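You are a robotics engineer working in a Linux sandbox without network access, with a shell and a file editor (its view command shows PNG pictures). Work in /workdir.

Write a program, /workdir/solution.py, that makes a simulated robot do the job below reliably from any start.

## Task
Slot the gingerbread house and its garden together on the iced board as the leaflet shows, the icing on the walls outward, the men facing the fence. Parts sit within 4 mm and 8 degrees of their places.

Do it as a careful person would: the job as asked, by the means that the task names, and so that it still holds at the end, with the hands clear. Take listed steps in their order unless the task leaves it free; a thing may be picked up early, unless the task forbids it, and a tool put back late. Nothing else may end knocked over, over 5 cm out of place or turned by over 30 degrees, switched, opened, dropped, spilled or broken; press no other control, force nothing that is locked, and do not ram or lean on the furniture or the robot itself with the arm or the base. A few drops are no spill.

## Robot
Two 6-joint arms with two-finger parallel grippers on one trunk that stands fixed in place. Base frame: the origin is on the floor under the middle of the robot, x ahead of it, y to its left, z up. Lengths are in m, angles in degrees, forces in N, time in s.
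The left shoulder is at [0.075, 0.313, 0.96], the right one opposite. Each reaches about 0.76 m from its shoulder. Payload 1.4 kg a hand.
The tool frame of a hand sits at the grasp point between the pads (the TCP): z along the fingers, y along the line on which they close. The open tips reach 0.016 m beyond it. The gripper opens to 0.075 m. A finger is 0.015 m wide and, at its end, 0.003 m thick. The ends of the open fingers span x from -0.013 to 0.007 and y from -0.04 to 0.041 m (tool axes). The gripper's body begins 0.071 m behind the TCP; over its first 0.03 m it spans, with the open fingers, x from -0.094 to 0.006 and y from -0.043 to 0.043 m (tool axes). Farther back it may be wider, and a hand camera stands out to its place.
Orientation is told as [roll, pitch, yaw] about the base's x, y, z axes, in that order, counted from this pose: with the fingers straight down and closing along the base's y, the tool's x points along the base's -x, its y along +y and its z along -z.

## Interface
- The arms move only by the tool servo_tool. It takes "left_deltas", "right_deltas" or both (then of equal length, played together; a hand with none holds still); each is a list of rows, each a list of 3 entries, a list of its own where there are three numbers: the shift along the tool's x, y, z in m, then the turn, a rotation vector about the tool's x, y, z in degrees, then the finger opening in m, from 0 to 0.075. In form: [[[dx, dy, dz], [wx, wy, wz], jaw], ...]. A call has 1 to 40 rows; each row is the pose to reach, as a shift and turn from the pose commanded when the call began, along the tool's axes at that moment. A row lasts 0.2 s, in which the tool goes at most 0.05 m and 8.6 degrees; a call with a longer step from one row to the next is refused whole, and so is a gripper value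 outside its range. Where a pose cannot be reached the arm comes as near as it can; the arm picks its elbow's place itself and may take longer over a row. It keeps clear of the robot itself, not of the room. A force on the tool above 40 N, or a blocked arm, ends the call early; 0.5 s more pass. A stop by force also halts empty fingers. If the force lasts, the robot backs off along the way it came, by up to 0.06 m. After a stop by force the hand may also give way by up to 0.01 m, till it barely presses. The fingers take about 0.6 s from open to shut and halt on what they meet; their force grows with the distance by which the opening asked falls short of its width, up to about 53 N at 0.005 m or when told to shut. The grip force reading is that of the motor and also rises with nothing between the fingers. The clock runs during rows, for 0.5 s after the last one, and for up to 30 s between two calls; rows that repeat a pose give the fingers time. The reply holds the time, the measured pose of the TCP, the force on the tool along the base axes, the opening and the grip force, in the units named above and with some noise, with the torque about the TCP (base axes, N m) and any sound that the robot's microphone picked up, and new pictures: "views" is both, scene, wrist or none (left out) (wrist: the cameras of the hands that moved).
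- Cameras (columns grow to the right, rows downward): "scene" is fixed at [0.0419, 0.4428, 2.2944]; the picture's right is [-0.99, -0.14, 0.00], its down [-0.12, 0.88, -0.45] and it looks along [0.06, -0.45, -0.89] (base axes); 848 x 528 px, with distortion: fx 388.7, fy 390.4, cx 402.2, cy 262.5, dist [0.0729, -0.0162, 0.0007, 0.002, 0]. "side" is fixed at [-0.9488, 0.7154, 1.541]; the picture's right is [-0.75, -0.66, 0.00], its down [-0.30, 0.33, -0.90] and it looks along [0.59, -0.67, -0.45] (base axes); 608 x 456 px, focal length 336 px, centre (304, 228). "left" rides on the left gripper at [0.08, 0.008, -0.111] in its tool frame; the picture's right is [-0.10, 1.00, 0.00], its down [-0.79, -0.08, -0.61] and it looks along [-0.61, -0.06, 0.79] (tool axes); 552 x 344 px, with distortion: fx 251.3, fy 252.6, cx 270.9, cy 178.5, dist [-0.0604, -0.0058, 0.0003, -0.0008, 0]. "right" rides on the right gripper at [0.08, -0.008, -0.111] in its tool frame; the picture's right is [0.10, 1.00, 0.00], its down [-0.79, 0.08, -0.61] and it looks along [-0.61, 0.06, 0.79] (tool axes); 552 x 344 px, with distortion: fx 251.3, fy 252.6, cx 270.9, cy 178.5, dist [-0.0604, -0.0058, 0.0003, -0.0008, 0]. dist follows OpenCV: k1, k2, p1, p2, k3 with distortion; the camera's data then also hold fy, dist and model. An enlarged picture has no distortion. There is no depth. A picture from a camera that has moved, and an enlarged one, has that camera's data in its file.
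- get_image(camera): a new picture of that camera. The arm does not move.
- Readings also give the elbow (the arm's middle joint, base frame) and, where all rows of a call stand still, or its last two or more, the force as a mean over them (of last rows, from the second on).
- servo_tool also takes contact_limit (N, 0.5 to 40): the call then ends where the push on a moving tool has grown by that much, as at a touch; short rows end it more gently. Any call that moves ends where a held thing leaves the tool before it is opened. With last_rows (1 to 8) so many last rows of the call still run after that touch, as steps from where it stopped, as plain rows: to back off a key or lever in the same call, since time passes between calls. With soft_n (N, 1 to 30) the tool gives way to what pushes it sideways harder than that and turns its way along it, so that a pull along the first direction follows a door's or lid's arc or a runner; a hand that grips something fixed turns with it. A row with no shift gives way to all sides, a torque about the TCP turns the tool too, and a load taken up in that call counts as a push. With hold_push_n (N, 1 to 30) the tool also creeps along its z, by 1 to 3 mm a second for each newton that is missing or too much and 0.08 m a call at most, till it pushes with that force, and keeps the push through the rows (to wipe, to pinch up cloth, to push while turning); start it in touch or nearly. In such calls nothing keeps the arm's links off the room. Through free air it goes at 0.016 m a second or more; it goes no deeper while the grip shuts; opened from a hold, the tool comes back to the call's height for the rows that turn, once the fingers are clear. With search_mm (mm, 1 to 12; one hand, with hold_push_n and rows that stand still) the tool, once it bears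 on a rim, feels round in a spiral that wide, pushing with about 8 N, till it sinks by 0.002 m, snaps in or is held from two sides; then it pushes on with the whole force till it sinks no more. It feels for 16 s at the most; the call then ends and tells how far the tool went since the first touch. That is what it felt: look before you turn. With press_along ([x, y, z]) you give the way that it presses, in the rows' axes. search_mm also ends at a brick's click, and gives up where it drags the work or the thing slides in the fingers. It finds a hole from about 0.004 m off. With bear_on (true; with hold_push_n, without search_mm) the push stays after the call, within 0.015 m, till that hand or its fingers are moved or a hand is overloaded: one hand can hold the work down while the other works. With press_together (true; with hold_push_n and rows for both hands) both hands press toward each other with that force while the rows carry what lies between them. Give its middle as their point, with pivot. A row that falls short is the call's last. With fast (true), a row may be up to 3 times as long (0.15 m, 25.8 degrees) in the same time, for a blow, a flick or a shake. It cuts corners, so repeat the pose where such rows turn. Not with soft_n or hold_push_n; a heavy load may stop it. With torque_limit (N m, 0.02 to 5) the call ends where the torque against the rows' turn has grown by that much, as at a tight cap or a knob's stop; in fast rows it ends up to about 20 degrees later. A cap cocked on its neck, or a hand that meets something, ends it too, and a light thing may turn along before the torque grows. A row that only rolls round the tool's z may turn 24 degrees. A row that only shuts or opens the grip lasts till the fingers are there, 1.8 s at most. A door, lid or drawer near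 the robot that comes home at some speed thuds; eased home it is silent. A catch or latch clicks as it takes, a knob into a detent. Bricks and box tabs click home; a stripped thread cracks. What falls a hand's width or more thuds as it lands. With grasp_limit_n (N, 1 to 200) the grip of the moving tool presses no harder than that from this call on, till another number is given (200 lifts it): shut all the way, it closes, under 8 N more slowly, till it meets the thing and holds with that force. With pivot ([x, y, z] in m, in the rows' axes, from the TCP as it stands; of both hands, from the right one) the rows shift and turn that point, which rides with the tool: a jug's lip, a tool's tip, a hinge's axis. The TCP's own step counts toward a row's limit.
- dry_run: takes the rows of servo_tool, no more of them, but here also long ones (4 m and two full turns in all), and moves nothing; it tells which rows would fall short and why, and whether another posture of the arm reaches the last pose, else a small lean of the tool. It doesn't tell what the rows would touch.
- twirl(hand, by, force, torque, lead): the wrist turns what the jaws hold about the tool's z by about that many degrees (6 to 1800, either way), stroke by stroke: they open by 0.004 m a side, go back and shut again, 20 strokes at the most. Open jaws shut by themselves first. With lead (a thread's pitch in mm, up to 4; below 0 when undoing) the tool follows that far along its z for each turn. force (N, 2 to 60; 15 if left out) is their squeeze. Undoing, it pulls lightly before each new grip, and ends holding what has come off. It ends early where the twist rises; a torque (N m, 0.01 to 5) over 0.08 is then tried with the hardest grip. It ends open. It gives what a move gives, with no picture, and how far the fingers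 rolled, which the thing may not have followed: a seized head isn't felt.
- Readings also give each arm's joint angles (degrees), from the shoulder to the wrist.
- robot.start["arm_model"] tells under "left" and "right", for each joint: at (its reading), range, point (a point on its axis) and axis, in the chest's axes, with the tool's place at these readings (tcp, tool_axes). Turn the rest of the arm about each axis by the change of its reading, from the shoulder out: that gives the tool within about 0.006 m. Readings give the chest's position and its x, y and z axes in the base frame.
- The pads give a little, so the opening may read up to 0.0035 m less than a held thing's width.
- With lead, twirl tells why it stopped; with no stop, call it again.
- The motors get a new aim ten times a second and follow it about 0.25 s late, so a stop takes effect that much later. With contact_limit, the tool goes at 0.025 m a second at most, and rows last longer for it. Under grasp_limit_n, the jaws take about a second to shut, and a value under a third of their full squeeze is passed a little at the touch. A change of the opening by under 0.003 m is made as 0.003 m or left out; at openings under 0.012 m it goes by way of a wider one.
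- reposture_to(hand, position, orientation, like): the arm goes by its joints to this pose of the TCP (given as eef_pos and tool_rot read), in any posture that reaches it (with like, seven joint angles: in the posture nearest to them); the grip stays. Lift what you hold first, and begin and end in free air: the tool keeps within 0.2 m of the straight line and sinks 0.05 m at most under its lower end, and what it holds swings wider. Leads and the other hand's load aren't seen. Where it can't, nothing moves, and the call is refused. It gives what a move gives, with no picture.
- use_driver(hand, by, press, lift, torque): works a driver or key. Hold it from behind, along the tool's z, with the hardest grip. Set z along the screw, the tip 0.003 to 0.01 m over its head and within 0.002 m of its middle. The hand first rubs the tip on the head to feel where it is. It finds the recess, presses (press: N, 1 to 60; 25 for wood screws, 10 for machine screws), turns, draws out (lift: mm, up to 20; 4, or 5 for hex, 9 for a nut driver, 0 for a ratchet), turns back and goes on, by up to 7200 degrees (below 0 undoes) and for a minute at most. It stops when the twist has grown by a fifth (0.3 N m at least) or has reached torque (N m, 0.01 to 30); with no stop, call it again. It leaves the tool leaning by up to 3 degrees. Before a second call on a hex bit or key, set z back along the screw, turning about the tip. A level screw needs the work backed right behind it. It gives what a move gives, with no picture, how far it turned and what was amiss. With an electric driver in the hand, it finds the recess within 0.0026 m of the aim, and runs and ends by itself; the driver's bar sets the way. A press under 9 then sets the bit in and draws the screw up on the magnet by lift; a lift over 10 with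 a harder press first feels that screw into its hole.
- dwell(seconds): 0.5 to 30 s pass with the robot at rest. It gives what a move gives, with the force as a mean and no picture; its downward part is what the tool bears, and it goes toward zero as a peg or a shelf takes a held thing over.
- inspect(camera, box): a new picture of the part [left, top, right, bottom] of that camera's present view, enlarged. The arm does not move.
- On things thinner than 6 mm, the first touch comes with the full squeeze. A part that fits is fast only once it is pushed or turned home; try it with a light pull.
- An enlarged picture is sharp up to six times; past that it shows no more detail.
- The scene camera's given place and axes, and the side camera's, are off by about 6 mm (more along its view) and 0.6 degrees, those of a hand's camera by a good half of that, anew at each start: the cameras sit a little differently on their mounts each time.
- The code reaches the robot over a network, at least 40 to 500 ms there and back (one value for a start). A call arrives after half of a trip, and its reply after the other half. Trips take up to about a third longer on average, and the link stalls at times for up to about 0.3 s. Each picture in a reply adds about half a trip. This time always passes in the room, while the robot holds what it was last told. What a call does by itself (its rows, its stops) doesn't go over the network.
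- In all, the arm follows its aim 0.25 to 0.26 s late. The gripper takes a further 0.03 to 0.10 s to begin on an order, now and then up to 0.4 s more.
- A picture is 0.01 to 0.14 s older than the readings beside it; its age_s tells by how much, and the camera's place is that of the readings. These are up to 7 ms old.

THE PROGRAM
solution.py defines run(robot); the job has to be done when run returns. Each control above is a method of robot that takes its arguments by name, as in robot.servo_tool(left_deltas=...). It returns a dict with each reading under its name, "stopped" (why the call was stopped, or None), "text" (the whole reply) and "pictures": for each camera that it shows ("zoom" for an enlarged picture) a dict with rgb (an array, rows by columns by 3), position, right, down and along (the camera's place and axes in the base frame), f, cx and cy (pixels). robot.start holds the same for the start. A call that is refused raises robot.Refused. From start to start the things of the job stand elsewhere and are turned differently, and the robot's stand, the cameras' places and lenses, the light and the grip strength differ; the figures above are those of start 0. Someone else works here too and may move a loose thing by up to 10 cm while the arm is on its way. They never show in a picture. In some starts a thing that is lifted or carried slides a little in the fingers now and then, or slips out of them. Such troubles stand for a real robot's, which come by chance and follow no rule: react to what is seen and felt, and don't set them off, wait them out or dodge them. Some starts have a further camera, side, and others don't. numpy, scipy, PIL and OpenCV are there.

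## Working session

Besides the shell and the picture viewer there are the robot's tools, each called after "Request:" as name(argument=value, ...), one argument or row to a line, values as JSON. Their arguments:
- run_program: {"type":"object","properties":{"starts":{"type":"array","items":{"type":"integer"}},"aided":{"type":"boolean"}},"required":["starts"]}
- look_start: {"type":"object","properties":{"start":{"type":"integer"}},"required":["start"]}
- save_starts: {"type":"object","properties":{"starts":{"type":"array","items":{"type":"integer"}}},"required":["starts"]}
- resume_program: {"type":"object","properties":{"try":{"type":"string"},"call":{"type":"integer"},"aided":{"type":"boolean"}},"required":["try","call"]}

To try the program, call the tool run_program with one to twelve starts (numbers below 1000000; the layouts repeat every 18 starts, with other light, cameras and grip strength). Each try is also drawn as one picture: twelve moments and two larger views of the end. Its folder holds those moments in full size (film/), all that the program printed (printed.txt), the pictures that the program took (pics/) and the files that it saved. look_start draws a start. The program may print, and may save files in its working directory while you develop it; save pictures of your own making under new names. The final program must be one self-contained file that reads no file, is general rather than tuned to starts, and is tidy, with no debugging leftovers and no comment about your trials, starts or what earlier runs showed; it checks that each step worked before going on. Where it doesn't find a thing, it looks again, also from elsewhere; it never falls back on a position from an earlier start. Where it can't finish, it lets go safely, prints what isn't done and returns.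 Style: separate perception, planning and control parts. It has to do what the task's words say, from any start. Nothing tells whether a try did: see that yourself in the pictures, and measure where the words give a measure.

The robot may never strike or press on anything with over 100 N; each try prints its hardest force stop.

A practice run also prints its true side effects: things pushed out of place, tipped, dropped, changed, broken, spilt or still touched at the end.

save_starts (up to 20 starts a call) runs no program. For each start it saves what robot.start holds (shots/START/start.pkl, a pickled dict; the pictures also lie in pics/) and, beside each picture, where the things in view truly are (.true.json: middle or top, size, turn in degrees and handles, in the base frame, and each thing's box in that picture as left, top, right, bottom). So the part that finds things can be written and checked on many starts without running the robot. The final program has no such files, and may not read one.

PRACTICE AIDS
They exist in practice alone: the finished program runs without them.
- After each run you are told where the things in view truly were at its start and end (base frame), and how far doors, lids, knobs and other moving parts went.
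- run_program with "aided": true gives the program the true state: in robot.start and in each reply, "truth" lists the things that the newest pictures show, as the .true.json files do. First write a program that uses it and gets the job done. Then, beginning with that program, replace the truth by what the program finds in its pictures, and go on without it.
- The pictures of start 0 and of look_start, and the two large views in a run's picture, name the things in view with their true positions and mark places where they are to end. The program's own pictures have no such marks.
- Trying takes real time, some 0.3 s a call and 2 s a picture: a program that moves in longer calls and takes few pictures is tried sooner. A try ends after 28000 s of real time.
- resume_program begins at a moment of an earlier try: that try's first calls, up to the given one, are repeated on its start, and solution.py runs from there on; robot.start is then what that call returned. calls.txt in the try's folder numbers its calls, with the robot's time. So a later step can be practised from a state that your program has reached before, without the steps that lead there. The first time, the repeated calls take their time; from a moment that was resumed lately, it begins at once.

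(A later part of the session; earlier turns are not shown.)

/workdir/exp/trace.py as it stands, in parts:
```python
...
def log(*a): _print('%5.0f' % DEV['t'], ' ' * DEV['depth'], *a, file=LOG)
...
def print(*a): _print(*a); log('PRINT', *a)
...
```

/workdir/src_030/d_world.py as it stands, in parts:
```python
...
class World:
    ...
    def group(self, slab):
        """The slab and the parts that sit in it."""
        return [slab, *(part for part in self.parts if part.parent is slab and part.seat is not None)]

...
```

```bash
cd /workdir && cat exp/trace.py exp/snap.py && cat ed.py && cat exp/fric2.py
```

```text
# ---------- development tracing (not part of the final file) ----------
import time, traceback, pickle, os
np.set_printoptions(precision=1, suppress=True, linewidth=200)
LOG = open('log.txt', 'w', buffering=1); DEV = dict(t=0, n=0, B=None, goal=None, calls=0, depth=0)
_print = print
def log(*a): _print('%5.0f' % DEV['t'], ' ' * DEV['depth'], *a, file=LOG)
def mmdeg(s): return '[%s]' % ' '.join('%.1f' % v for v in np.r_[s[:3] / MM, s[3:] / DEG])
def overlay(pic, contours, name, k=2):
    im = cv2.resize(np.clip(pic.rgb, 0, 255).astype('u1'), None, fx=k, fy=k, interpolation=cv2.INTER_CUBIC)
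    for c in contours:
        if c.picture is pic and len(c.points):
            for p, m, s, cr in zip(c.pixels(), c.misfit(), c.strength, c.crease):
                col = ((0, 200, 255) if cr else (0, 255, 0)) if s > 0.1 and abs(m) < 1.3 else (255, 0, 255)
                cv2.circle(im, (int((p[0] * k - .5) * 16), int((p[1] * k - .5) * 16)), 16, col, -1, cv2.LINE_AA, 4)
    cv2.imwrite('o_%s.jpg' % name, im[:, :, ::-1], [1, 85])
def traced(cls, name, after=None, before=None):
    f = getattr(cls, name)
    def g(self, *a, **k):
        names = ' '.join(x.name for x in a if hasattr(x, 'name'))
        if before: log('>', name, names); before(self, *a)
        t = time.process_time(); DEV['depth'] += 1
        try: r = f(self, *a, **k)
        finally: DEV['depth'] -= 1
        if after:
            s = after(self, r, *a)
            if s is not None: log(name, names, s, '(%.1fs)' % (time.process_time() - t) if time.process_time() - t > .6 else '')
        return r
    setattr(cls, name, g)
_fit_init = Fit.__init__
def fit_init(self, pictures, *a, **k): _fit_init(self, pictures, *a, **k); DEV['fit'] = self; self.pictures = pictures; self.pic_list = pictures
Fit.__init__ = fit_init
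_enl = Eyes.enlarged
def enlarged(self, arm, points): DEV['zoom'] = _enl(self, arm, points); return DEV['zoom']
Eyes.enlarged = enlarged
def shot(arm, tag, extra=()):
    DEV['n'] += 1; B = DEV['B']; scene = B.world.scene(); z = DEV.get('zoom')
    for pic, end in ((B.eyes.latest[arm], ''), (z, '_z')):
        if pic is None or pic.camera is not arm.camera: continue
        cs = [Contour(pic, b, scene) for b in scene if b.shape is not GRIPPER]
        for c in cs: c.match(3)
        overlay(pic, cs, '%03d_%s%s' % (DEV['n'], tag, end))
        if end: DEV['zoom'] = None
    return '#%d' % DEV['n']
def err(arm):
    if arm.load is None or DEV['goal'] is None: return None
    return mmdeg(gap(DEV['slab'].world @ DEV['goal'], arm.load.world))
def slabs(s): return '%.3f %.3f %.1f' % (*s.world[:2, 3], yaw_of(s.world) / DEG)
_read = Arm.read
import re
def read(self, reply):
    if reply is not DEV.get('reply') and 'text' in reply:
        odd = [l for l in reply['text'].splitlines() if not re.match(r'(time_s|left_|right_|chest|picture|(left|right) joints allow|$)', l)]
        if odd and DEV['B']: log('TEXT', odd)
    _read(self, reply); DEV['t'] = reply['time_s']; DEV['calls'] += 1; DEV['reply'] = reply
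Arm.read = read
traced(Eyes, '_fit_slab', lambda s, r, *a: DEV.setdefault('q', []).append('%.2f' % r.score))
traced(Eyes, '_fit_lying', lambda s, r, *a: DEV.setdefault('q', []).append('%.2f' % r[0]))
_best = best_of
def best_of(fits):
    f = _best(fits); DEV['best'] = f.score if f else 0; return f
def quals(): return ','.join(DEV.pop('q', []))
traced(Eyes, 'track', lambda s, r, arm, slab: '%s %s %s res %s' % (r, quals(), slabs(slab), mmdeg(to_step(arm.residual))) + ('' if r else shot(arm, 'track')))
traced(Eyes, 'find', lambda s, r, arm, slab, *a: '%s %s %s %s %s' % (r, quals(), slabs(slab), arm.offsets / DEG, shot(arm, 'find')))
traced(Eyes, 'find_loose', lambda s, r, arm, part, *a: '%s %s %s z%.3f %s' % (r, quals(), slabs(part), part.world[2, 3], shot(arm, 'loose')))
traced(Eyes, 'refit_loose', lambda s, r, arm, part, *a: '%s %s mid %s yaw %.0f up %s %s' % (r, quals(), part.middle / MM, yaw_of(part.world) / DEG, part.world[2, :3] * 100, shot(arm, 'refit')))
traced(Eyes, '_turned_round', lambda s, r, *a: '%s' % r)
traced(Eyes, 'refit_held', lambda s, r, arm, part: '%.2f res %s %s' % (DEV['best'], mmdeg(to_step(arm.residual)), shot(arm, 'held')))
traced(Eyes, 'refit_seated', lambda s, r, arm, part: '%s %.2f %s %s' % (r, DEV['fit'].score, mmdeg(gap(part.seat, part.local)), '' if r else shot(arm, 'refit')))
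traced(Eyes, 'examine', lambda s, r, arm, part: '%.2f %s %s %s' % (r, mmdeg(np.r_[part.misplacement()]), 'sits' if part.sits() else 'OFF', shot(arm, 'exam')))
traced(Eyes, 'align', lambda s, r, arm, w, part, *a: '%s %.2f hold %s %s %s %s' % (r, DEV['fit'].quality(part) if part in DEV['fit'].tallies else -1, mmdeg(to_step(arm.hold.local)), ' '.join(mmdeg(gap(p.seat, p.local)) for p in part.rests_on if p.fitted), shot(arm, 'align'), shot(w, 'watch') if w else ''))
traced(Seating, 'set_straight', lambda s, r, *a: mmdeg(gap(s.tool(s.height()), s.arm.tool.world)))
traced(Builder, 'verify', None, lambda s, *a: None)
traced(Seating, 'enter', lambda s, r: '%s corner %s aim %s' % (s.height() < 0.01, s.offset() / MM, s.aim[:2] / MM))
traced(Arm, 'push', lambda s, r, *a: err(s))
traced(Arm, 'line', lambda s, r, *a: err(s))
traced(Arm, 'shut', lambda s, r, *a: '%.1f' % (s.opening / MM))
traced(Arm, 'set_jaw', lambda s, r, *a: '%.1f' % (s.opening / MM))
def pname(k, p): return 'std' if p is k.pinch else ('edge%d' if p.dip else 'face%d') % k.pinches.index(p)
def gname(part, r): return r and '%s %s score %.1f lean %.0f open %.0f' % (r.arm.name, pname(part.kind, r.pinch), r.score, np.arccos(min(1, -r.pose[:3, 2] @ r.pinch.way)) / DEG, r.opening / MM)
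traced(Builder, 'grasp', None, lambda s, part, r: log('  grip', gname(part, r)))
traced(Planner, 'choose_meeting', lambda s, r, g, *a: gname(g.load, r[1]))
traced(Builder, 'hand_over', lambda s, r, *a: 'done', lambda s, *a: None)
traced(Builder, 'review', lambda s, r: [p.name for p in r], lambda s: None)
traced(Builder, 'find', lambda s, r, *a: 'done', lambda s, *a: None)
traced(Planner, 'choose_view', lambda s, r, *a: '')
traced(Seating, 'work_home', lambda s, r: r, lambda s: None)
traced(Builder, 'bring_over', lambda s, r, st: DEV.update(goal=st.goal, slab=st.slab))
traced(Builder, 'let_go', lambda s, r, *a: DEV.update(goal=None))
traced(Builder, 'recover', lambda s, r: DEV.update(goal=None))
traced(Builder, 'carry', lambda s, r, *a: 'done', lambda s, *a: None)
traced(Builder, 'slide', lambda s, r, slab, way: slabs(slab), lambda s, slab, way: log('  from', slabs(slab), 'to', way[-1][:2, 3] * 1e3))
traced(Planner, 'choose_handle', lambda s, r, *a: '%s %s lean %.0f n %d' % (r[0].name, r[1][:3, 3] * 1e3, np.arcsin(r[1][2, 0]) / DEG, r[4]))
def print(*a): _print(*a); log('PRINT', *a)
SN = open('snaps.pkl', 'wb')
class Counted:
    def __init__(s, r): s.r, s.n, s.start, s.Refused = r, 0, r.start, r.Refused
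    def __getattr__(s, name):
        def f(**k):
            s.n += 1; r = getattr(s.r, name)(**k)
            if name in ('get_image', 'inspect'): DEV['pic'] = s.n; snap('pic', call=s.n, cam=k['camera'], zoom=name == 'inspect')
            return r
        return f
def snap(tag, **k): pickle.dump(dict(tag=tag, t=DEV['t'], n=DEV['n'], at=DEV['B'].eyes.robot.n, s=snap_take(DEV['B']), **k), SN); SN.flush()
traced(Builder, 'grasp', None, lambda s, part, *a: snap('pick', part=part.name))
def run(robot):
    robot = Counted(robot); B = DEV['B'] = Builder(robot); t0 = time.time()
    try: main(B)
    except Exception: log(traceback.format_exc()); print(traceback.format_exc().splitlines()[-1])
    print('t %.0f calls %d real %.0f cpu %.0f' % (DEV['t'], DEV['calls'], time.time() - t0, time.process_time()), 'fitted:', ''.join('0?1'[int(p.fitted) + int(p.fitted and p.sits())] for p in B.world.parts))
def main(B):
    undone = B.build(); B.tidy_up(); print('undone', [p.name for p in undone])
JL = []
_follow = Arm.follow
def follow(self, path):
    m0 = self.motors.copy(); j0 = self.joints.copy(); way = _follow(self, path)
    JL.append(dict(t=DEV['t'], h=self.name, m0=m0, m=self.motors.copy(), c=self.command.copy(), way=way, want=path[-1] - j0, miss=self.joints - path[-1], n=len(path), load=self.load is not None, lag=self.lag.copy()))
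    pickle.dump(JL, open('joints.pkl', 'wb')); return way
Arm.follow = follow
traced(Seating, 'allow_for_slide', lambda s, r: '%s %s' % (r, mmdeg(to_step(s.arm.hold.local))))
# ---------- development snapshots ----------
def snap_objects(B):
    W = B.world; A = list(B.arms.values())
    return [W, W.estimator, *W.slabs, *W.parts, *A, *(x for a in A for x in (a.tool, a.camera, a.hold))]
SNAP_KEYS = 'front back unseen state covariance local parent found lost_at seat lay_at offsets residual play lag motors command jaw squeeze load way_out opening hand'.split()
def snap_take(B):
    O = snap_objects(B); ids = {id(o): i for i, o in enumerate(O)}
    enc = lambda v: ('ref', ids[id(v)]) if id(v) in ids else ('arr', v.tolist()) if isinstance(v, np.ndarray) else ('val', v if v is None or isinstance(v, (str, bool)) else float(v))
    return dict(o=[{k: enc(v) for k, v in vars(o).items() if k in SNAP_KEYS} for o in O], bal=[b.tolist() for b in B.eyes.balance.values()])
def snap_put(B, s):
    O = snap_objects(B)
    for o, d in zip(O, s['o']):
        for k, (t, v) in d.items(): k == 'fitted' or setattr(o, k, O[v] if t == 'ref' else np.array(v) if t == 'arr' else v)
    for a, b in zip(B.arms.values(), s['bal']): B.eyes.balance[a] = np.array(b)
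def sub(f,a,b,n=1):
    f='/workdir/src/'+f if '/' not in f else f
    s=open(f).read(); assert a in s,(f,a); open(f,'w').write(s.replace(a,b) if n==0 else s.replace(a,b,n))
def between(f,a,b,new):
    f='/workdir/src/'+f if '/' not in f else f
    s=open(f).read(); i=s.index(a); j=s.index(b,i+1) if b else len(s); open(f,'w').write(s[:i]+new+s[j:])
import pickle,numpy as np
DEG=np.pi/180
data=pickle.load(open('/tmp/fric.pkl','rb'))
L=np.array([1,.4,.25,.1,.1,.05])
def run(sd,noise,walk,verbose=False):
    allo,alln=[],[]
    for name,rows in data:
        th=np.zeros((6,4)); P=np.array([np.diag((np.array(sd)*DEG)**2)]*6); eo,en=[],[]
        for y,old,way,h,free,J,n in rows:
            g=h/L; F=np.c_[np.ones(6),g,way,way*np.abs(g)]; pred=(F*th).sum(1); ok=np.abs(way)>.99
            if not free: continue
            r=(y-pred)*ok
            if np.abs(r).max()<1.5*DEG: eo.append(np.linalg.norm(J@((y-old)*ok))); en.append(np.linalg.norm(J@r))
            P+=np.eye(4)*(walk*DEG)**2
            PF=np.einsum('jab,jb->ja',P,F); S=(PF*F).sum(1)+(noise*DEG)**2
            S=S*np.maximum(1,np.abs(r)/np.sqrt(S)/2.5)**2
            K=PF/S[:,None]*ok[:,None]; th+=K*r[:,None]; P-=K[:,:,None]*PF[:,None]
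        allo+=eo; alln+=en
        if verbose: print(name,len(eo),'old %.1f/%.1f new %.1f/%.1f'%(*np.percentile(eo,[50,90])*1e3,*np.percentile(en,[50,90])*1e3))
    print(sd,noise,walk,'old',np.round(np.percentile(allo,[50,90,98])*1e3,2),'new',np.round(np.percentile(alln,[50,90,98])*1e3,2))
run((.15,.2,.15,.2),.14,.005,True)
for a in (((.15,0,.15,0),.14,.005),((.15,.2,.15,.2),.14,0),((.15,.2,.15,.2),.14,.02),((.15,.2,.15,0),.14,.005),((.15,0,.15,.2),.14,.005)): run(*a)
```

```bash
cd /workdir && cat exp/fric.py | head -40; cat src/a_geometry.py | grep -n -E '^(def|class) |"""' | cut -c1-150; cat exp/sim.py
```

```text
import sys,pickle,glob; sys.path.insert(0,'.')
from lib import *
def levers(side,q):
    J=jacobian(side,q); T=tool_pose(side,q); c=np.array([-0.03,0,-0.1])
    return (T[2,:3]@(J[:3]+np.cross(J[3:].T,c).T))
data=[]
for d in sorted(glob.glob('runs/028_start*')+glob.glob('runs/030_start*')):
    J=pickle.load(open(d+'/joints.pkl','rb'))
    for h in SIDES:
        rows=[]
        for j in J:
            if j['h']!=h: continue
            q=j['m']; y=j['c']-j['m']+SAG-j['way']*friction(q)
            old=j['lag'].mean(0)+j['way']*(j['lag'][1]-j['lag'][0])/2
            free=j['n']>=6 and j['n'] not in (15,25) and np.abs(j['want']).max()>6*DEG or not j['load'] and j['n']!=4
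            rows.append((y,old,j['way'],levers(SIDES[h],q),free,(np.kron(np.eye(2),tool_pose(SIDES[h],q)[:3,:3])@jacobian(SIDES[h],q))[:3],j['n']))
        data.append((d[5:]+h[0],rows))
pickle.dump(data,open('/tmp/fric.pkl','wb'))
1:"""Build the gingerbread house and its garden on the iced board, in the leaflet's order.
5:"""
26:class Setback(Exception):
27:    """A step did not work out."""
30:def pose(x=0.0, y=0.0, z=0.0, yaw=0.0, pitch=0.0, roll=0.0):
31:    """4 x 4 pose from a place and from turns about the fixed x (roll), y (pitch) and z (yaw) axes."""
38:def placed(x, y, z=0.0, yaw=0.0):
39:    """The same for a level pose in millimetres and degrees."""
43:def inverse(T):
50:def apply(T, points):
51:    """Points moved by one pose, or by each of an array of poses."""
57:def from_step(step):
58:    """Pose from six numbers: a shift and a rotation vector."""
65:def to_step(T):
69:def gap(A, B):
70:    """The step that leads from pose A to pose B, in A's axes."""
74:def shifted(T, shift):
80:def yaw_of(T):
84:def wrap(angle):
88:def unit(v):
92:def spread(shift_mm, turn_deg):
93:    """Six standard deviations of a pose, each given as one number or as three."""
97:def near(A, B, shift_mm=25, turn_deg=8):
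101:def ranked(options):
102:    """Options, each a tuple that begins with its score, from the best to the worst."""
106:def highest(options):
107:    """The best of such options, or None. An option that is None does not count."""
111:class Prism:
112:    """A flat outline with holes (mm), drawn out along one axis from `low` to `high` (mm)."""
133:        """Each convex edge as (start, end, normal of one face, normal of the other, is a hole's edge)."""
147:        """Whether points of the outline's plane lie on the material."""
155:        """Whether the prism lies between the eye and each point."""
173:        """How far each point is from the prism; negative inside."""
183:class Shape:
184:    """Prisms that make one rigid thing, with points strung along its edges for matching to pictures."""
210:class Body:
211:    """A frame that hangs on another frame (or on the robot's base), with a shape if it is a thing."""
227:        """Change the parent without moving."""
"offline planning harness: perfect perception, exact motion"
import sys,os; sys.path.insert(0,'/workdir'); os.chdir('/workdir')
from lib import *
import time
np.set_printoptions(precision=1,suppress=True,linewidth=200)
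def layout(n):
    T={}
    for f in glob.glob(f'shots/{n}/pics/*.true.json'):
        d=json.load(open(f)); d=d if isinstance(d,list) else d.get('things',d)
        for t in d: T[(t['name'],tuple(t['centre']))]=t
    return lambda nm:[t for (k,_),t in sorted(T.items(),key=lambda kv:-kv[0][1][1]) if k==nm]
V=int(os.environ.get('V',0)); S={}
def note(k,v,f=min): S['cur'][k]=f(S['cur'].get(k,v),v)
def follow(self,path):
    P=S['B'].planner; pts=P.hand_points(self); T=tool_pose(self.side,np.array(path))
    skip=[self.tool,self.load]+([] if S['travel'] else S['B'].world.slabs+[p for p in S['B'].world.parts if p is S.get('part') or self.load is not None])
    r=P.room(apply(T,pts),skip).min()*1e3
    if S['travel']: note('room',r)
    note('marg',joint_margin(np.array(path)-self.offsets).min()); S['rows']+=len(path)+3
    self.motors=path[-1]-self.offsets; self.opening=self.jaw if self.jaw else self.opening; self.reckon(); return np.zeros(6)
Arm.follow=follow
def set_jaw(self,o,s=0): self.jaw=min(o,WIDE_OPEN); self.opening=self.jaw
Arm.set_jaw=set_jaw
def shut(self,w,s=0): self.jaw=0; self.opening=w
Arm.shut=shut
_line=Arm.line
def line(self,*g,**k):
    r=_line(self,*g,**k); note('miss',np.linalg.norm(gap(g[-1],self.tool.world)[:3])*1e3,max); return r
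Arm.line=line
def work_home(self): self.arm.line(self.tool(0)); return True
Seating.work_home=work_home
_move=Builder.move
def move(self,arm,j):
    arm.back_out(); S['travel']=True
    try: _move(self,arm,j)
    finally: S['travel']=False
Builder.move=move
for nm in('locate','align','track','refit_held','confirm'): setattr(Eyes,nm,lambda *a,**k:True)
Eyes.picture=lambda s,arm:s.latest[arm]
Arm.rest=Eyes.examine=Eyes.refit_seated=Eyes.refit_loose=lambda *a,**k:True
_g=Builder.grasp
def grasp(self,part,r):
    S['part']=part
    if r:
        k=part.kind; c=S['cur']; c['score']=r.score; c['lean']=np.arccos(min(1,-r.pose[:3,2]@r.pinch.way))/DEG; c['open']=r.opening/MM
        if r.arm.name!=part.hand or r.pinch is not k.pinch: c.setdefault('h',[]).append(r.arm.name[0]+':'+pname(k,r.pinch))
    return _g(self,part,r)
Builder.grasp=grasp
def pname(k,p): return 'std' if p is k.pinch else ('edge%d' if p.dip else 'face%d')%k.pinches.index(p)
_cm=Planner.choose_meeting
def cm(self,g,goals):
    t0=time.process_time(); T,r=_cm(self,g,goals); t=r.arm
    S['cur'].setdefault('h',[]).append('>%s:%s m%.0f/%.0f e%.0f %.0fs'%(t.name[0],pname(g.load.kind,r.pinch),g.margin(g.solve(T@inverse(g.held))),t.margin(t.solve(T@r.pose)),1e3*self._between_hands(inverse(g.held),g.pinch,r.pose,r.pinch),time.process_time()-t0)); return T,r
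Planner.choose_meeting=cm
_wd=Planner.widest
_lg=Builder.let_go
def lg(self,st,goal):
    _lg(self,st,goal); S['cur']['rel']=st.arm.jaw/MM
Builder.let_go=lg
_ch=Planner.choose_handle
def ch(self,slab,st):
    r=_ch(self,slab,st); S['cur'].setdefault('h',[]).append('%s(%.0f,%.0f)t%.0f %d/%d'%(r[0].name[0],*r[1][:2,3]*1e3,np.arcsin(r[1][2,0])/DEG,r[4],len(st))); return r
Planner.choose_handle=ch
_cs=Planner.choose_slant
def cs(self,st,att):
    r=_cs(self,st,att); S['cur']['slants']=len({id(_cs(self,st,k)) for k in range(8)}); T=st.slanted(r,st.part.kind.entry)
    S['cur']['smarg']=st.arm.margin(st.arm.solve(T)); S['cur']['sroom']=self.room(apply(T,self.hand_points(st.arm)),[st.part,st.slab,*self.hands,*st.part.rests_on]).min()*1e3; return r
Planner.choose_slant=cs
_w=Builder.watch
def watch(self,arm,later):
    w=_w(self,arm,later); part=arm.load
    if w is None: S['cur']['NOWATCH']=1; return w
    eye=w.camera.world[:3,3]; pts=apply(part.world,part.shape.sparse); lens=self.eyes.latest[w]
    S['cur']['face']=abs(unit(pts.mean(0)-eye)@arm.tool.world[:3,1])*100
    sc=[b for b in self.world.scene() if b is not part and b is not w.tool]
    S['cur']['vis']=(lens.shows(lens.project(pts))&~hidden(eye,pts,sc)).mean()*100
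    return w
Builder.watch=watch
_rt=Planner.route
def rt(self,arm,goal):
    try: return _rt(self,arm,goal)
    except Setback:
        import traceback; print('ROUTE',arm.name,arm.joints/DEG,goal/DEG,[f.name for f in traceback.extract_stack()[-6:-2]]); raise
Planner.route=rt
def sfind(self,part):
    if part.local is not None and getattr(part,'laid',0):
        c=part.middle; part.parent=None; part.local=pose(*c[:2],self.world.floor(c),1.)@part.kind.resting[min(1,len(part.kind.resting)-1)]; part.hang_on(self.world.support(c)); part.laid=0
    part.found=True
Builder.find=sfind
_pd=Builder.put_down
def pd(self,arm):
    p=arm.load; _pd(self,arm); p.laid=1; S['cur'].setdefault('h',[]).append('PUT %s %s'%(p.name,p.middle[:2]/MM))
Builder.put_down=pd
_p=Builder.persist
def persist(self,what,step,tries):
    old=S['cur']; S['cur']=c={}; t=time.process_time(); r=_p(self,what,step,S.get('tries',1)); S['cur']=old
    bad=not r or c.get('room',9)<3 or c.get('marg',9)<2.9 or c.get('miss',0)>2 or 'NOWATCH' in c or c.get('vis',99)<40 or c.get('score',9)<3 or c.get('smarg',9)<3 or c.get('sroom',9)<1
    if c and(V or bad or 'h' in c): print('  %-13s'%what,'' if r else 'FAILED',' '.join('%s %s'%(k,v if k=='h' else '%.0f'%v) for k,v in c.items()),'%.0fs'%(time.process_time()-t))
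    if not r:
        for p in self.world.parts:
            if p.name==what: p.parent,p.local,p.seat=self.world.board,p.goal,p.goal; p.found=True; [setattr(a,'load',None) for a in self.arms.values()]
    return True
Builder.persist=persist
STICKS={2:(.213,-.066,50),3:(.27,-.05,100),5:(.28,-.05,80),7:(.29,-.05,120),8:(.37,0,90),16:(.28,.05,70),17:(.34,-.05,100)}
def setup(n,seed):
    class R: start=pickle.load(open(f'shots/{n}/start.pkl','rb'))
    B=S['B']=Builder(R()); W=B.world; g=layout(n); rnd=np.random.default_rng(seed*100+n); S.update(cur={},travel=False,rows=0)
    def survey():
        for arm in B.arms.values():
            arm.offsets=rnd.normal(0,2.5*DEG,6)*(seed>0); arm.reckon(); p=B.eyes.latest[arm]=Picture(R.start['pictures'][arm.name],arm.camera); p.block(arm.tool,0.075)
        for slab,nm in zip(W.slabs,('iced cake board','door gable','window gable')):
            t=g(nm)[0]; slab.local=pose(*t['centre'][:2],W.table+slab.height,t['yaw']*DEG)
            for b in W.group(slab): b.found=True
        for p,t in zip(W.parts[5:7],g('gingerbread roof')):
            p.local=pose(*t['centre'][:2],t['centre'][2]-.0115,t['yaw']*DEG,t['tilt']*DEG); p.found=True; p.hang_on(W.support(p.world[:3,3]))
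        p=W.parts[7]; p.found=True
        if n in STICKS: p.local=pose(*STICKS[n][:2],W.table+.006,STICKS[n][2]*DEG)
        else: p.parent=W.racks['right']; p.local=placed(-111.5,-179,8,126) if n==13 else p.home if n not in(4,6,12) else placed(-60,-87,6,10)
        W.note_extent()
    B.survey=survey; B.first_look=lambda:None; return B
if __name__=='__main__':
    seed=int(sys.argv[2]) if len(sys.argv)>2 else 0
    for n in (range(18) if sys.argv[1]=='all' else map(int,sys.argv[1].split(','))):
        print('layout',n,flush=True); B=setup(n,seed); B.build(); B.tidy_up()
```

```bash
cd /workdir && cat exp/xs.py | head -30; python exp/xs.py "left roof,right roof" 027 028 030 | cut -c1-200
```

```text
import sys,re,glob
want=sys.argv[1].split(',')
for name in want:
  print('==',name)
  for d in sorted(sum((glob.glob('runs/%s_start*'%r) for r in sys.argv[2:]),[])):
    cur=None; out=[]
    for l in open(d+'/log.txt'):
        m=re.search(r'> (?:carry|verify) (.*?)(?: board| left rack| right rack)?$',l)
        if m: cur=m.group(1).strip() if 'board' in l else None
        m=re.search(r' enter .*corner \[([-\d. ]+)\]',l)
        if m and cur==name: v=m.group(1).split(); out.append('%s,%s(%s)'%tuple(x.rstrip('.') for x in v))
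        m=re.search(r' work_home +(True|False)',l)
        if m and cur==name: out.append(m.group(1)[0])
    if out: print(d[5:].replace('_start','/'),' '.join(out)[:110])
== left roof
027/12 T
027/14 T
027/17 T
027/3 T
027/6 T
027/9 T
028/11 T
028/13 T
028/16 T
028/2 T
028/5 T
028/7 T
030/13 T
030/14 F F T
030/17 F T
030/2 F F F F F T
030/8 T
== right roof
027/12 T
027/14 T
027/17 T
027/3 T
027/6 T
027/9 T
028/11 T
028/13 T
028/16 T
028/2 F F T
028/5 T
028/7 T
030/13 T
030/14 F F F F F F F F
030/17 T
030/8 F F T
```

```bash
cd /workdir && cat > exp/roofs.py <<'EOF'
import sys,re,glob
for d in sorted(sum((glob.glob('runs/%s_start*'%r) for r in sys.argv[1:]),[])):
    cur=None; out=[]; wh=False
    for l in open(d+'/log.txt'):
        m=re.search(r'> (?:carry|verify) (.*?)(?: board| left rack| right rack)?$',l)
        if m:
            cur=m.group(1).strip() if 'board' in l and 'roof' in l else None
            if cur: out.append('|'+cur[0].upper())
        if not cur: continue
        if 'align' in l and 'True' in l: last='w' if l.count('#')>1 else 'o'
        if '> work_home' in l: wh=True; ys=[]; out.append(last); prev=None
        m=re.search(r' (push|line) +\[([-\d. ]+)\]',l)
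        if m and wh:
            v=[float(x) for x in m.group(2).split()]
            if prev and m.group(1)=='line' and prev[0]=='push' and prev[1][2]<14: out.append('%.1f@%.0f'%(prev[1][1],prev[1][2]))
            prev=(m.group(1),v)
        m=re.search(r' work_home +(True|False)',l)
        if m and wh: out.append('%.1f@%.0f'%(prev[1][1],prev[1][2])+m.group(1)[0]); wh=False
    print(d[5:].replace('_start','/'),' '.join(out)[:330])
EOF
python exp/roofs.py 027 028 030
```

```text
027/12 |L w 2.0@2T |R o 4.6@9 5.6@9 2.1@1T
027/14 |L o -0.9@1T |R o -0.4@1T
027/17 |L |L o -3.1@7 -0.0@2T |R |R o -2.7@14 -1.9@9 -0.7@7 -2.6@8 -1.8@8 1.1@1T
027/3 |L o -2.0@6 -0.1@9 -4.7@8 -3.4@9 2.0@8 -2.4@1T |R o 0.1@1T
027/6 |L o -5.0@9 -1.9@1T |R o 1.7@0T
027/9 |L o -0.6@1T |R o -1.0@1T
028/11 |L o -4.9@0T |R w 6.9@7 8.3@7 5.2@4 7.2@4 9.9@5 2.1@1T
028/13 |L o -10.9@-0T |R o 1.0@7 3.1@6 -2.2@8 -0.9@1T
028/16 |L o 0.8@-0T |R o -0.1@-1T
028/2 |L o 0.4@1T |R o -2.5@13 -2.3@9 -1.2@6 -4.0@7 -0.7@7 0.4@7 -6.4@7F |R o -3.4@8 -1.4@7 -5.3@8 -2.5@8 0.4@8 -4.1@7F |R o 3.7@7 4.0@-1T
028/5 |L o -11.6@8 -5.2@1T |R o 1.1@-0T
028/7 |L o -1.4@0T |R o 0.5@0T
030/13 |L o -1.5@-1T |R o 0.7@-0T
030/14 |L o -7.0@8 -4.2@8 -7.6@8 -6.4@8 -3.3@8 -8.7@8F |L o -3.0@8 -2.0@8 -5.3@8 -1.6@8 1.0@8 -5.2@7F |L o -9.0@0T |R o -0.5@8 2.7@7 0.6@7 1.8@7 5.1@6 -2.1@7F |R o -0.1@7 3.7@7 -1.4@7 0.0@6 4.2@7 -1.5@6F |R o 3.8@9 4.5@8 1.4@8 2.9@9 8.1@9 2.7@9F |R o 2.7@9 2.8@9 0.1@9 1.3@9 4.3@8 -1.0@9F |R o 2.5@10 2.7@9 0.3@9 0.7@9 4.7@9 -1.7@9F |R o
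030/17 |L o -4.4@6 1.5@9 -4.8@7 -1.0@9 1.4@8 -4.3@9F |L o -5.8@10 -2.4@0T |R o -0.8@7 0.1@-1T
030/2 |L o -4.6@8 -3.1@6 -5.8@6 -4.2@6 0.5@6 -5.2@5F |L o 5.5@9 8.9@9 6.3@7 7.0@8 9.3@8 5.4@8F |L o 4.9@9 7.9@8 5.5@9 7.0@9 9.0@7 3.8@8F |L o 5.6@8 5.8@8 4.2@8 5.3@8 7.3@6 0.8@8F |L o 5.0@8 7.5@8 5.0@8 4.1@8 8.0@7 3.5@8F |L o -9.7@3 -7.9@3 -16.8@2T
030/4 
030/8 |L o 0.2@-1T |R o 0.5@7 4.8@9 0.1@2 1.4@6 5.1@9 -0.2@9F |R o 2.7@8 5.6@8 -0.4@7 4.5@9 6.8@8 0.6@7F |R o 1.3@8 6.3@9 -0.4@-0T
```

```bash
cd /workdir && python exp/xs.py "door,short tree,left man,right man,left fence,right fence,left post,right post,left wall,right wall" 028 030 | python -c "
import sys,re,collections
cur=None; R=collections.defaultdict(list)
for l in sys.stdin:
    if l.startswith('=='): cur=l[3:].strip(); continue
    s=''.join('e' if '(' in w else w for w in l.split()[1:]); R[cur].append(s)
for k,v in R.items(): print(k,' '.join(v))
"
```

```text
door eT eT eT eT eT eT eT eT eT eT
short tree eT eT eT eT eT eT eT eeeFeT eT
left man eeeFeeT eeT eT eT eT eT eeT eT eT
right man eT eT eT eT eT eTeT eT eT eT
left fence eT eT eT eT eT eeeFeT eeeFeT eT eT
right fence eT eT eT eT eT eT eeeT eT eeTeT
left post eT eT eT eT eT eT eT eT eT
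right post eT eT eT eT eT eT eT eT eT
left wall eT eT eT eT eT eT eT eT eTeeTeeFeeT eT
right wall eT eeT eT eT eT eT eT eT eT eT
```

```bash
cd /workdir && for r in "030_start8" "030_start17"; do echo $r; awk '/> carry (left|right) roof board/{f=1} /> verify/{f=0} f' runs/$r/log.txt | grep -E ' (push|line|work_home|align) ' | awk '/> work_home/{g=1} g{print} /work_home +(True|False)/{g=0}' | sed -E 's/^ *[0-9]+ +//; s/ +/ /g' | awk '{ if ($1=="push"||$1=="line") printf "%s%s,%s,%s ", substr($1,1,1), $2,$3,$4; else print $0}' | tr -d '[' | cut -c1-1100; done
```

```text
030_start8
> work_home 
l4.1,0.5,16.9 l2.7,0.4,14.7 l1.9,-1.1,14.2 p2.5,-0.4,9.3 p0.2,0.5,4.5 p0.7,0.2,-0.7 work_home True 
> work_home 
l1.9,-1.6,22.0 p0.5,0.2,18.0 l1.5,-0.7,14.4 p0.2,1.5,11.4 p0.1,1.3,9.3 p0.6,0.5,7.1 l-1.1,3.0,16.3 p-2.5,3.2,13.2 p-1.6,4.4,10.6 p-1.1,6.4,9.8 p0.1,4.8,8.9 l2.6,-3.0,12.1 l-0.2,-1.2,14.9 p0.7,-1.4,9.0 p0.6,0.4,5.8 p0.2,0.9,3.6 p0.1,0.1,2.4 l2.5,0.1,13.3 l-0.1,0.3,14.7 p0.8,0.7,10.3 p2.1,0.5,7.8 p1.8,2.4,6.9 p1.7,1.4,6.0 l0.1,2.3,14.2 p-0.7,4.6,10.5 p-1.2,8.8,9.3 p0.4,5.1,8.7 l1.8,-3.8,13.7 l2.4,-4.1,12.7 l0.0,-1.3,14.6 p0.2,-2.5,10.2 p-0.0,-0.1,9.4 p0.4,-0.2,9.0 work_home False 
> work_home 
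l-1.0,1.0,21.4 p0.5,0.7,14.9 p1.4,1.9,10.8 p0.9,2.5,9.0 p0.8,2.7,8.0 l1.4,3.6,13.3 p1.8,4.0,10.5 p1.3,8.0,9.1 p2.1,5.6,8.5 l0.7,-0.5,12.3 l0.7,-0.9,13.0 l1.0,-0.6,14.1 p-1.0,-1.0,9.4 p-1.5,1.1,8.6 p-0.2,-0.4,7.2 l0.7,1.1,13.5 p-1.9,5.0,10.4 p-0.6,5.3,9.7 p-0.0,4.5,9.0 l-0.1,3.6,12.3 l-0.1,4.3,12.5 p-0.8,7.2,10.0 p2.9,8.6,9.0 p2.4,6.8,8.3 l-0.5,-1.0,13.6 p-1.2,-1.1,9.3 p0.4,0.5,8.3 p0.9,0.6,7.0 work_home False 
> work_home 
l0.6,0.9,19.0 p0.3,0.4,14.3 p-0.4,0.5,10.1 p0.7,1.0,9.4 p0.0,1.3,7.5 l-1.3,1.7,13.4 p0.7,3.7,10.2 p-0.5,6.0,9.3 p-0.7,6.3,8.7 l0.2,-1.6,12.3 p0.8,-1.4,6.5 p0.0,-0.3,3.0 p-0.4,-0.4,1.6 p-1.1,-0.4,-0.5 work_home True 
030_start17
> work_home 
l3.7,-0.3,22.2 p3.6,0.4,17.3 l2.2,-0.1,14.7 p1.6,-0.6,11.0 p0.7,-2.9,8.6 p-0.1,-4.5,7.1 p0.5,-4.4,6.3 l1.5,-0.4,15.9 p3.0,0.6,12.0 p2.2,0.8,10.0 p1.6,1.5,9.2 l2.6,-3.1,14.3 p1.1,-1.0,9.6 p0.8,-3.9,7.8 p0.4,-4.8,6.8 l1.2,-2.2,14.9 p4.3,1.2,10.7 p-0.2,-1.0,9.5 p-1.2,-1.0,8.9 l1.8,1.6,14.2 p3.4,3.7,9.4 p0.4,2.2,9.2 p-0.3,1.4,7.7 l3.0,-4.9,13.8 l2.9,-4.2,14.1 l2.9,-4.2,14.1 p2.0,-3.1,10.7 p-1.1,-4.5,9.7 p-2.4,-4.3,9.0 work_home False 
> work_home 
l2.1,-3.7,22.3 p2.1,-3.4,17.2 l-0.6,-3.7,14.7 p2.2,-3.4,11.1 p-0.7,-5.6,10.5 p-1.9,-5.8,9.7 l1.0,-2.2,14.1 p2.0,-2.6,9.4 p-0.1,-5.3,7.6 p0.7,-2.5,2.8 p0.4,-2.4,0.1 work_home True 
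> work_home 
l1.7,-3.2,19.9 p2.1,-2.8,14.6 p2.6,-0.5,10.9 p1.0,1.1,9.0 p0.4,-0.8,7.4 l0.7,0.6,15.9 p-0.3,-0.9,10.7 p0.7,0.8,7.5 p0.4,-0.1,3.0 p0.2,0.1,-0.6 work_home True 
```

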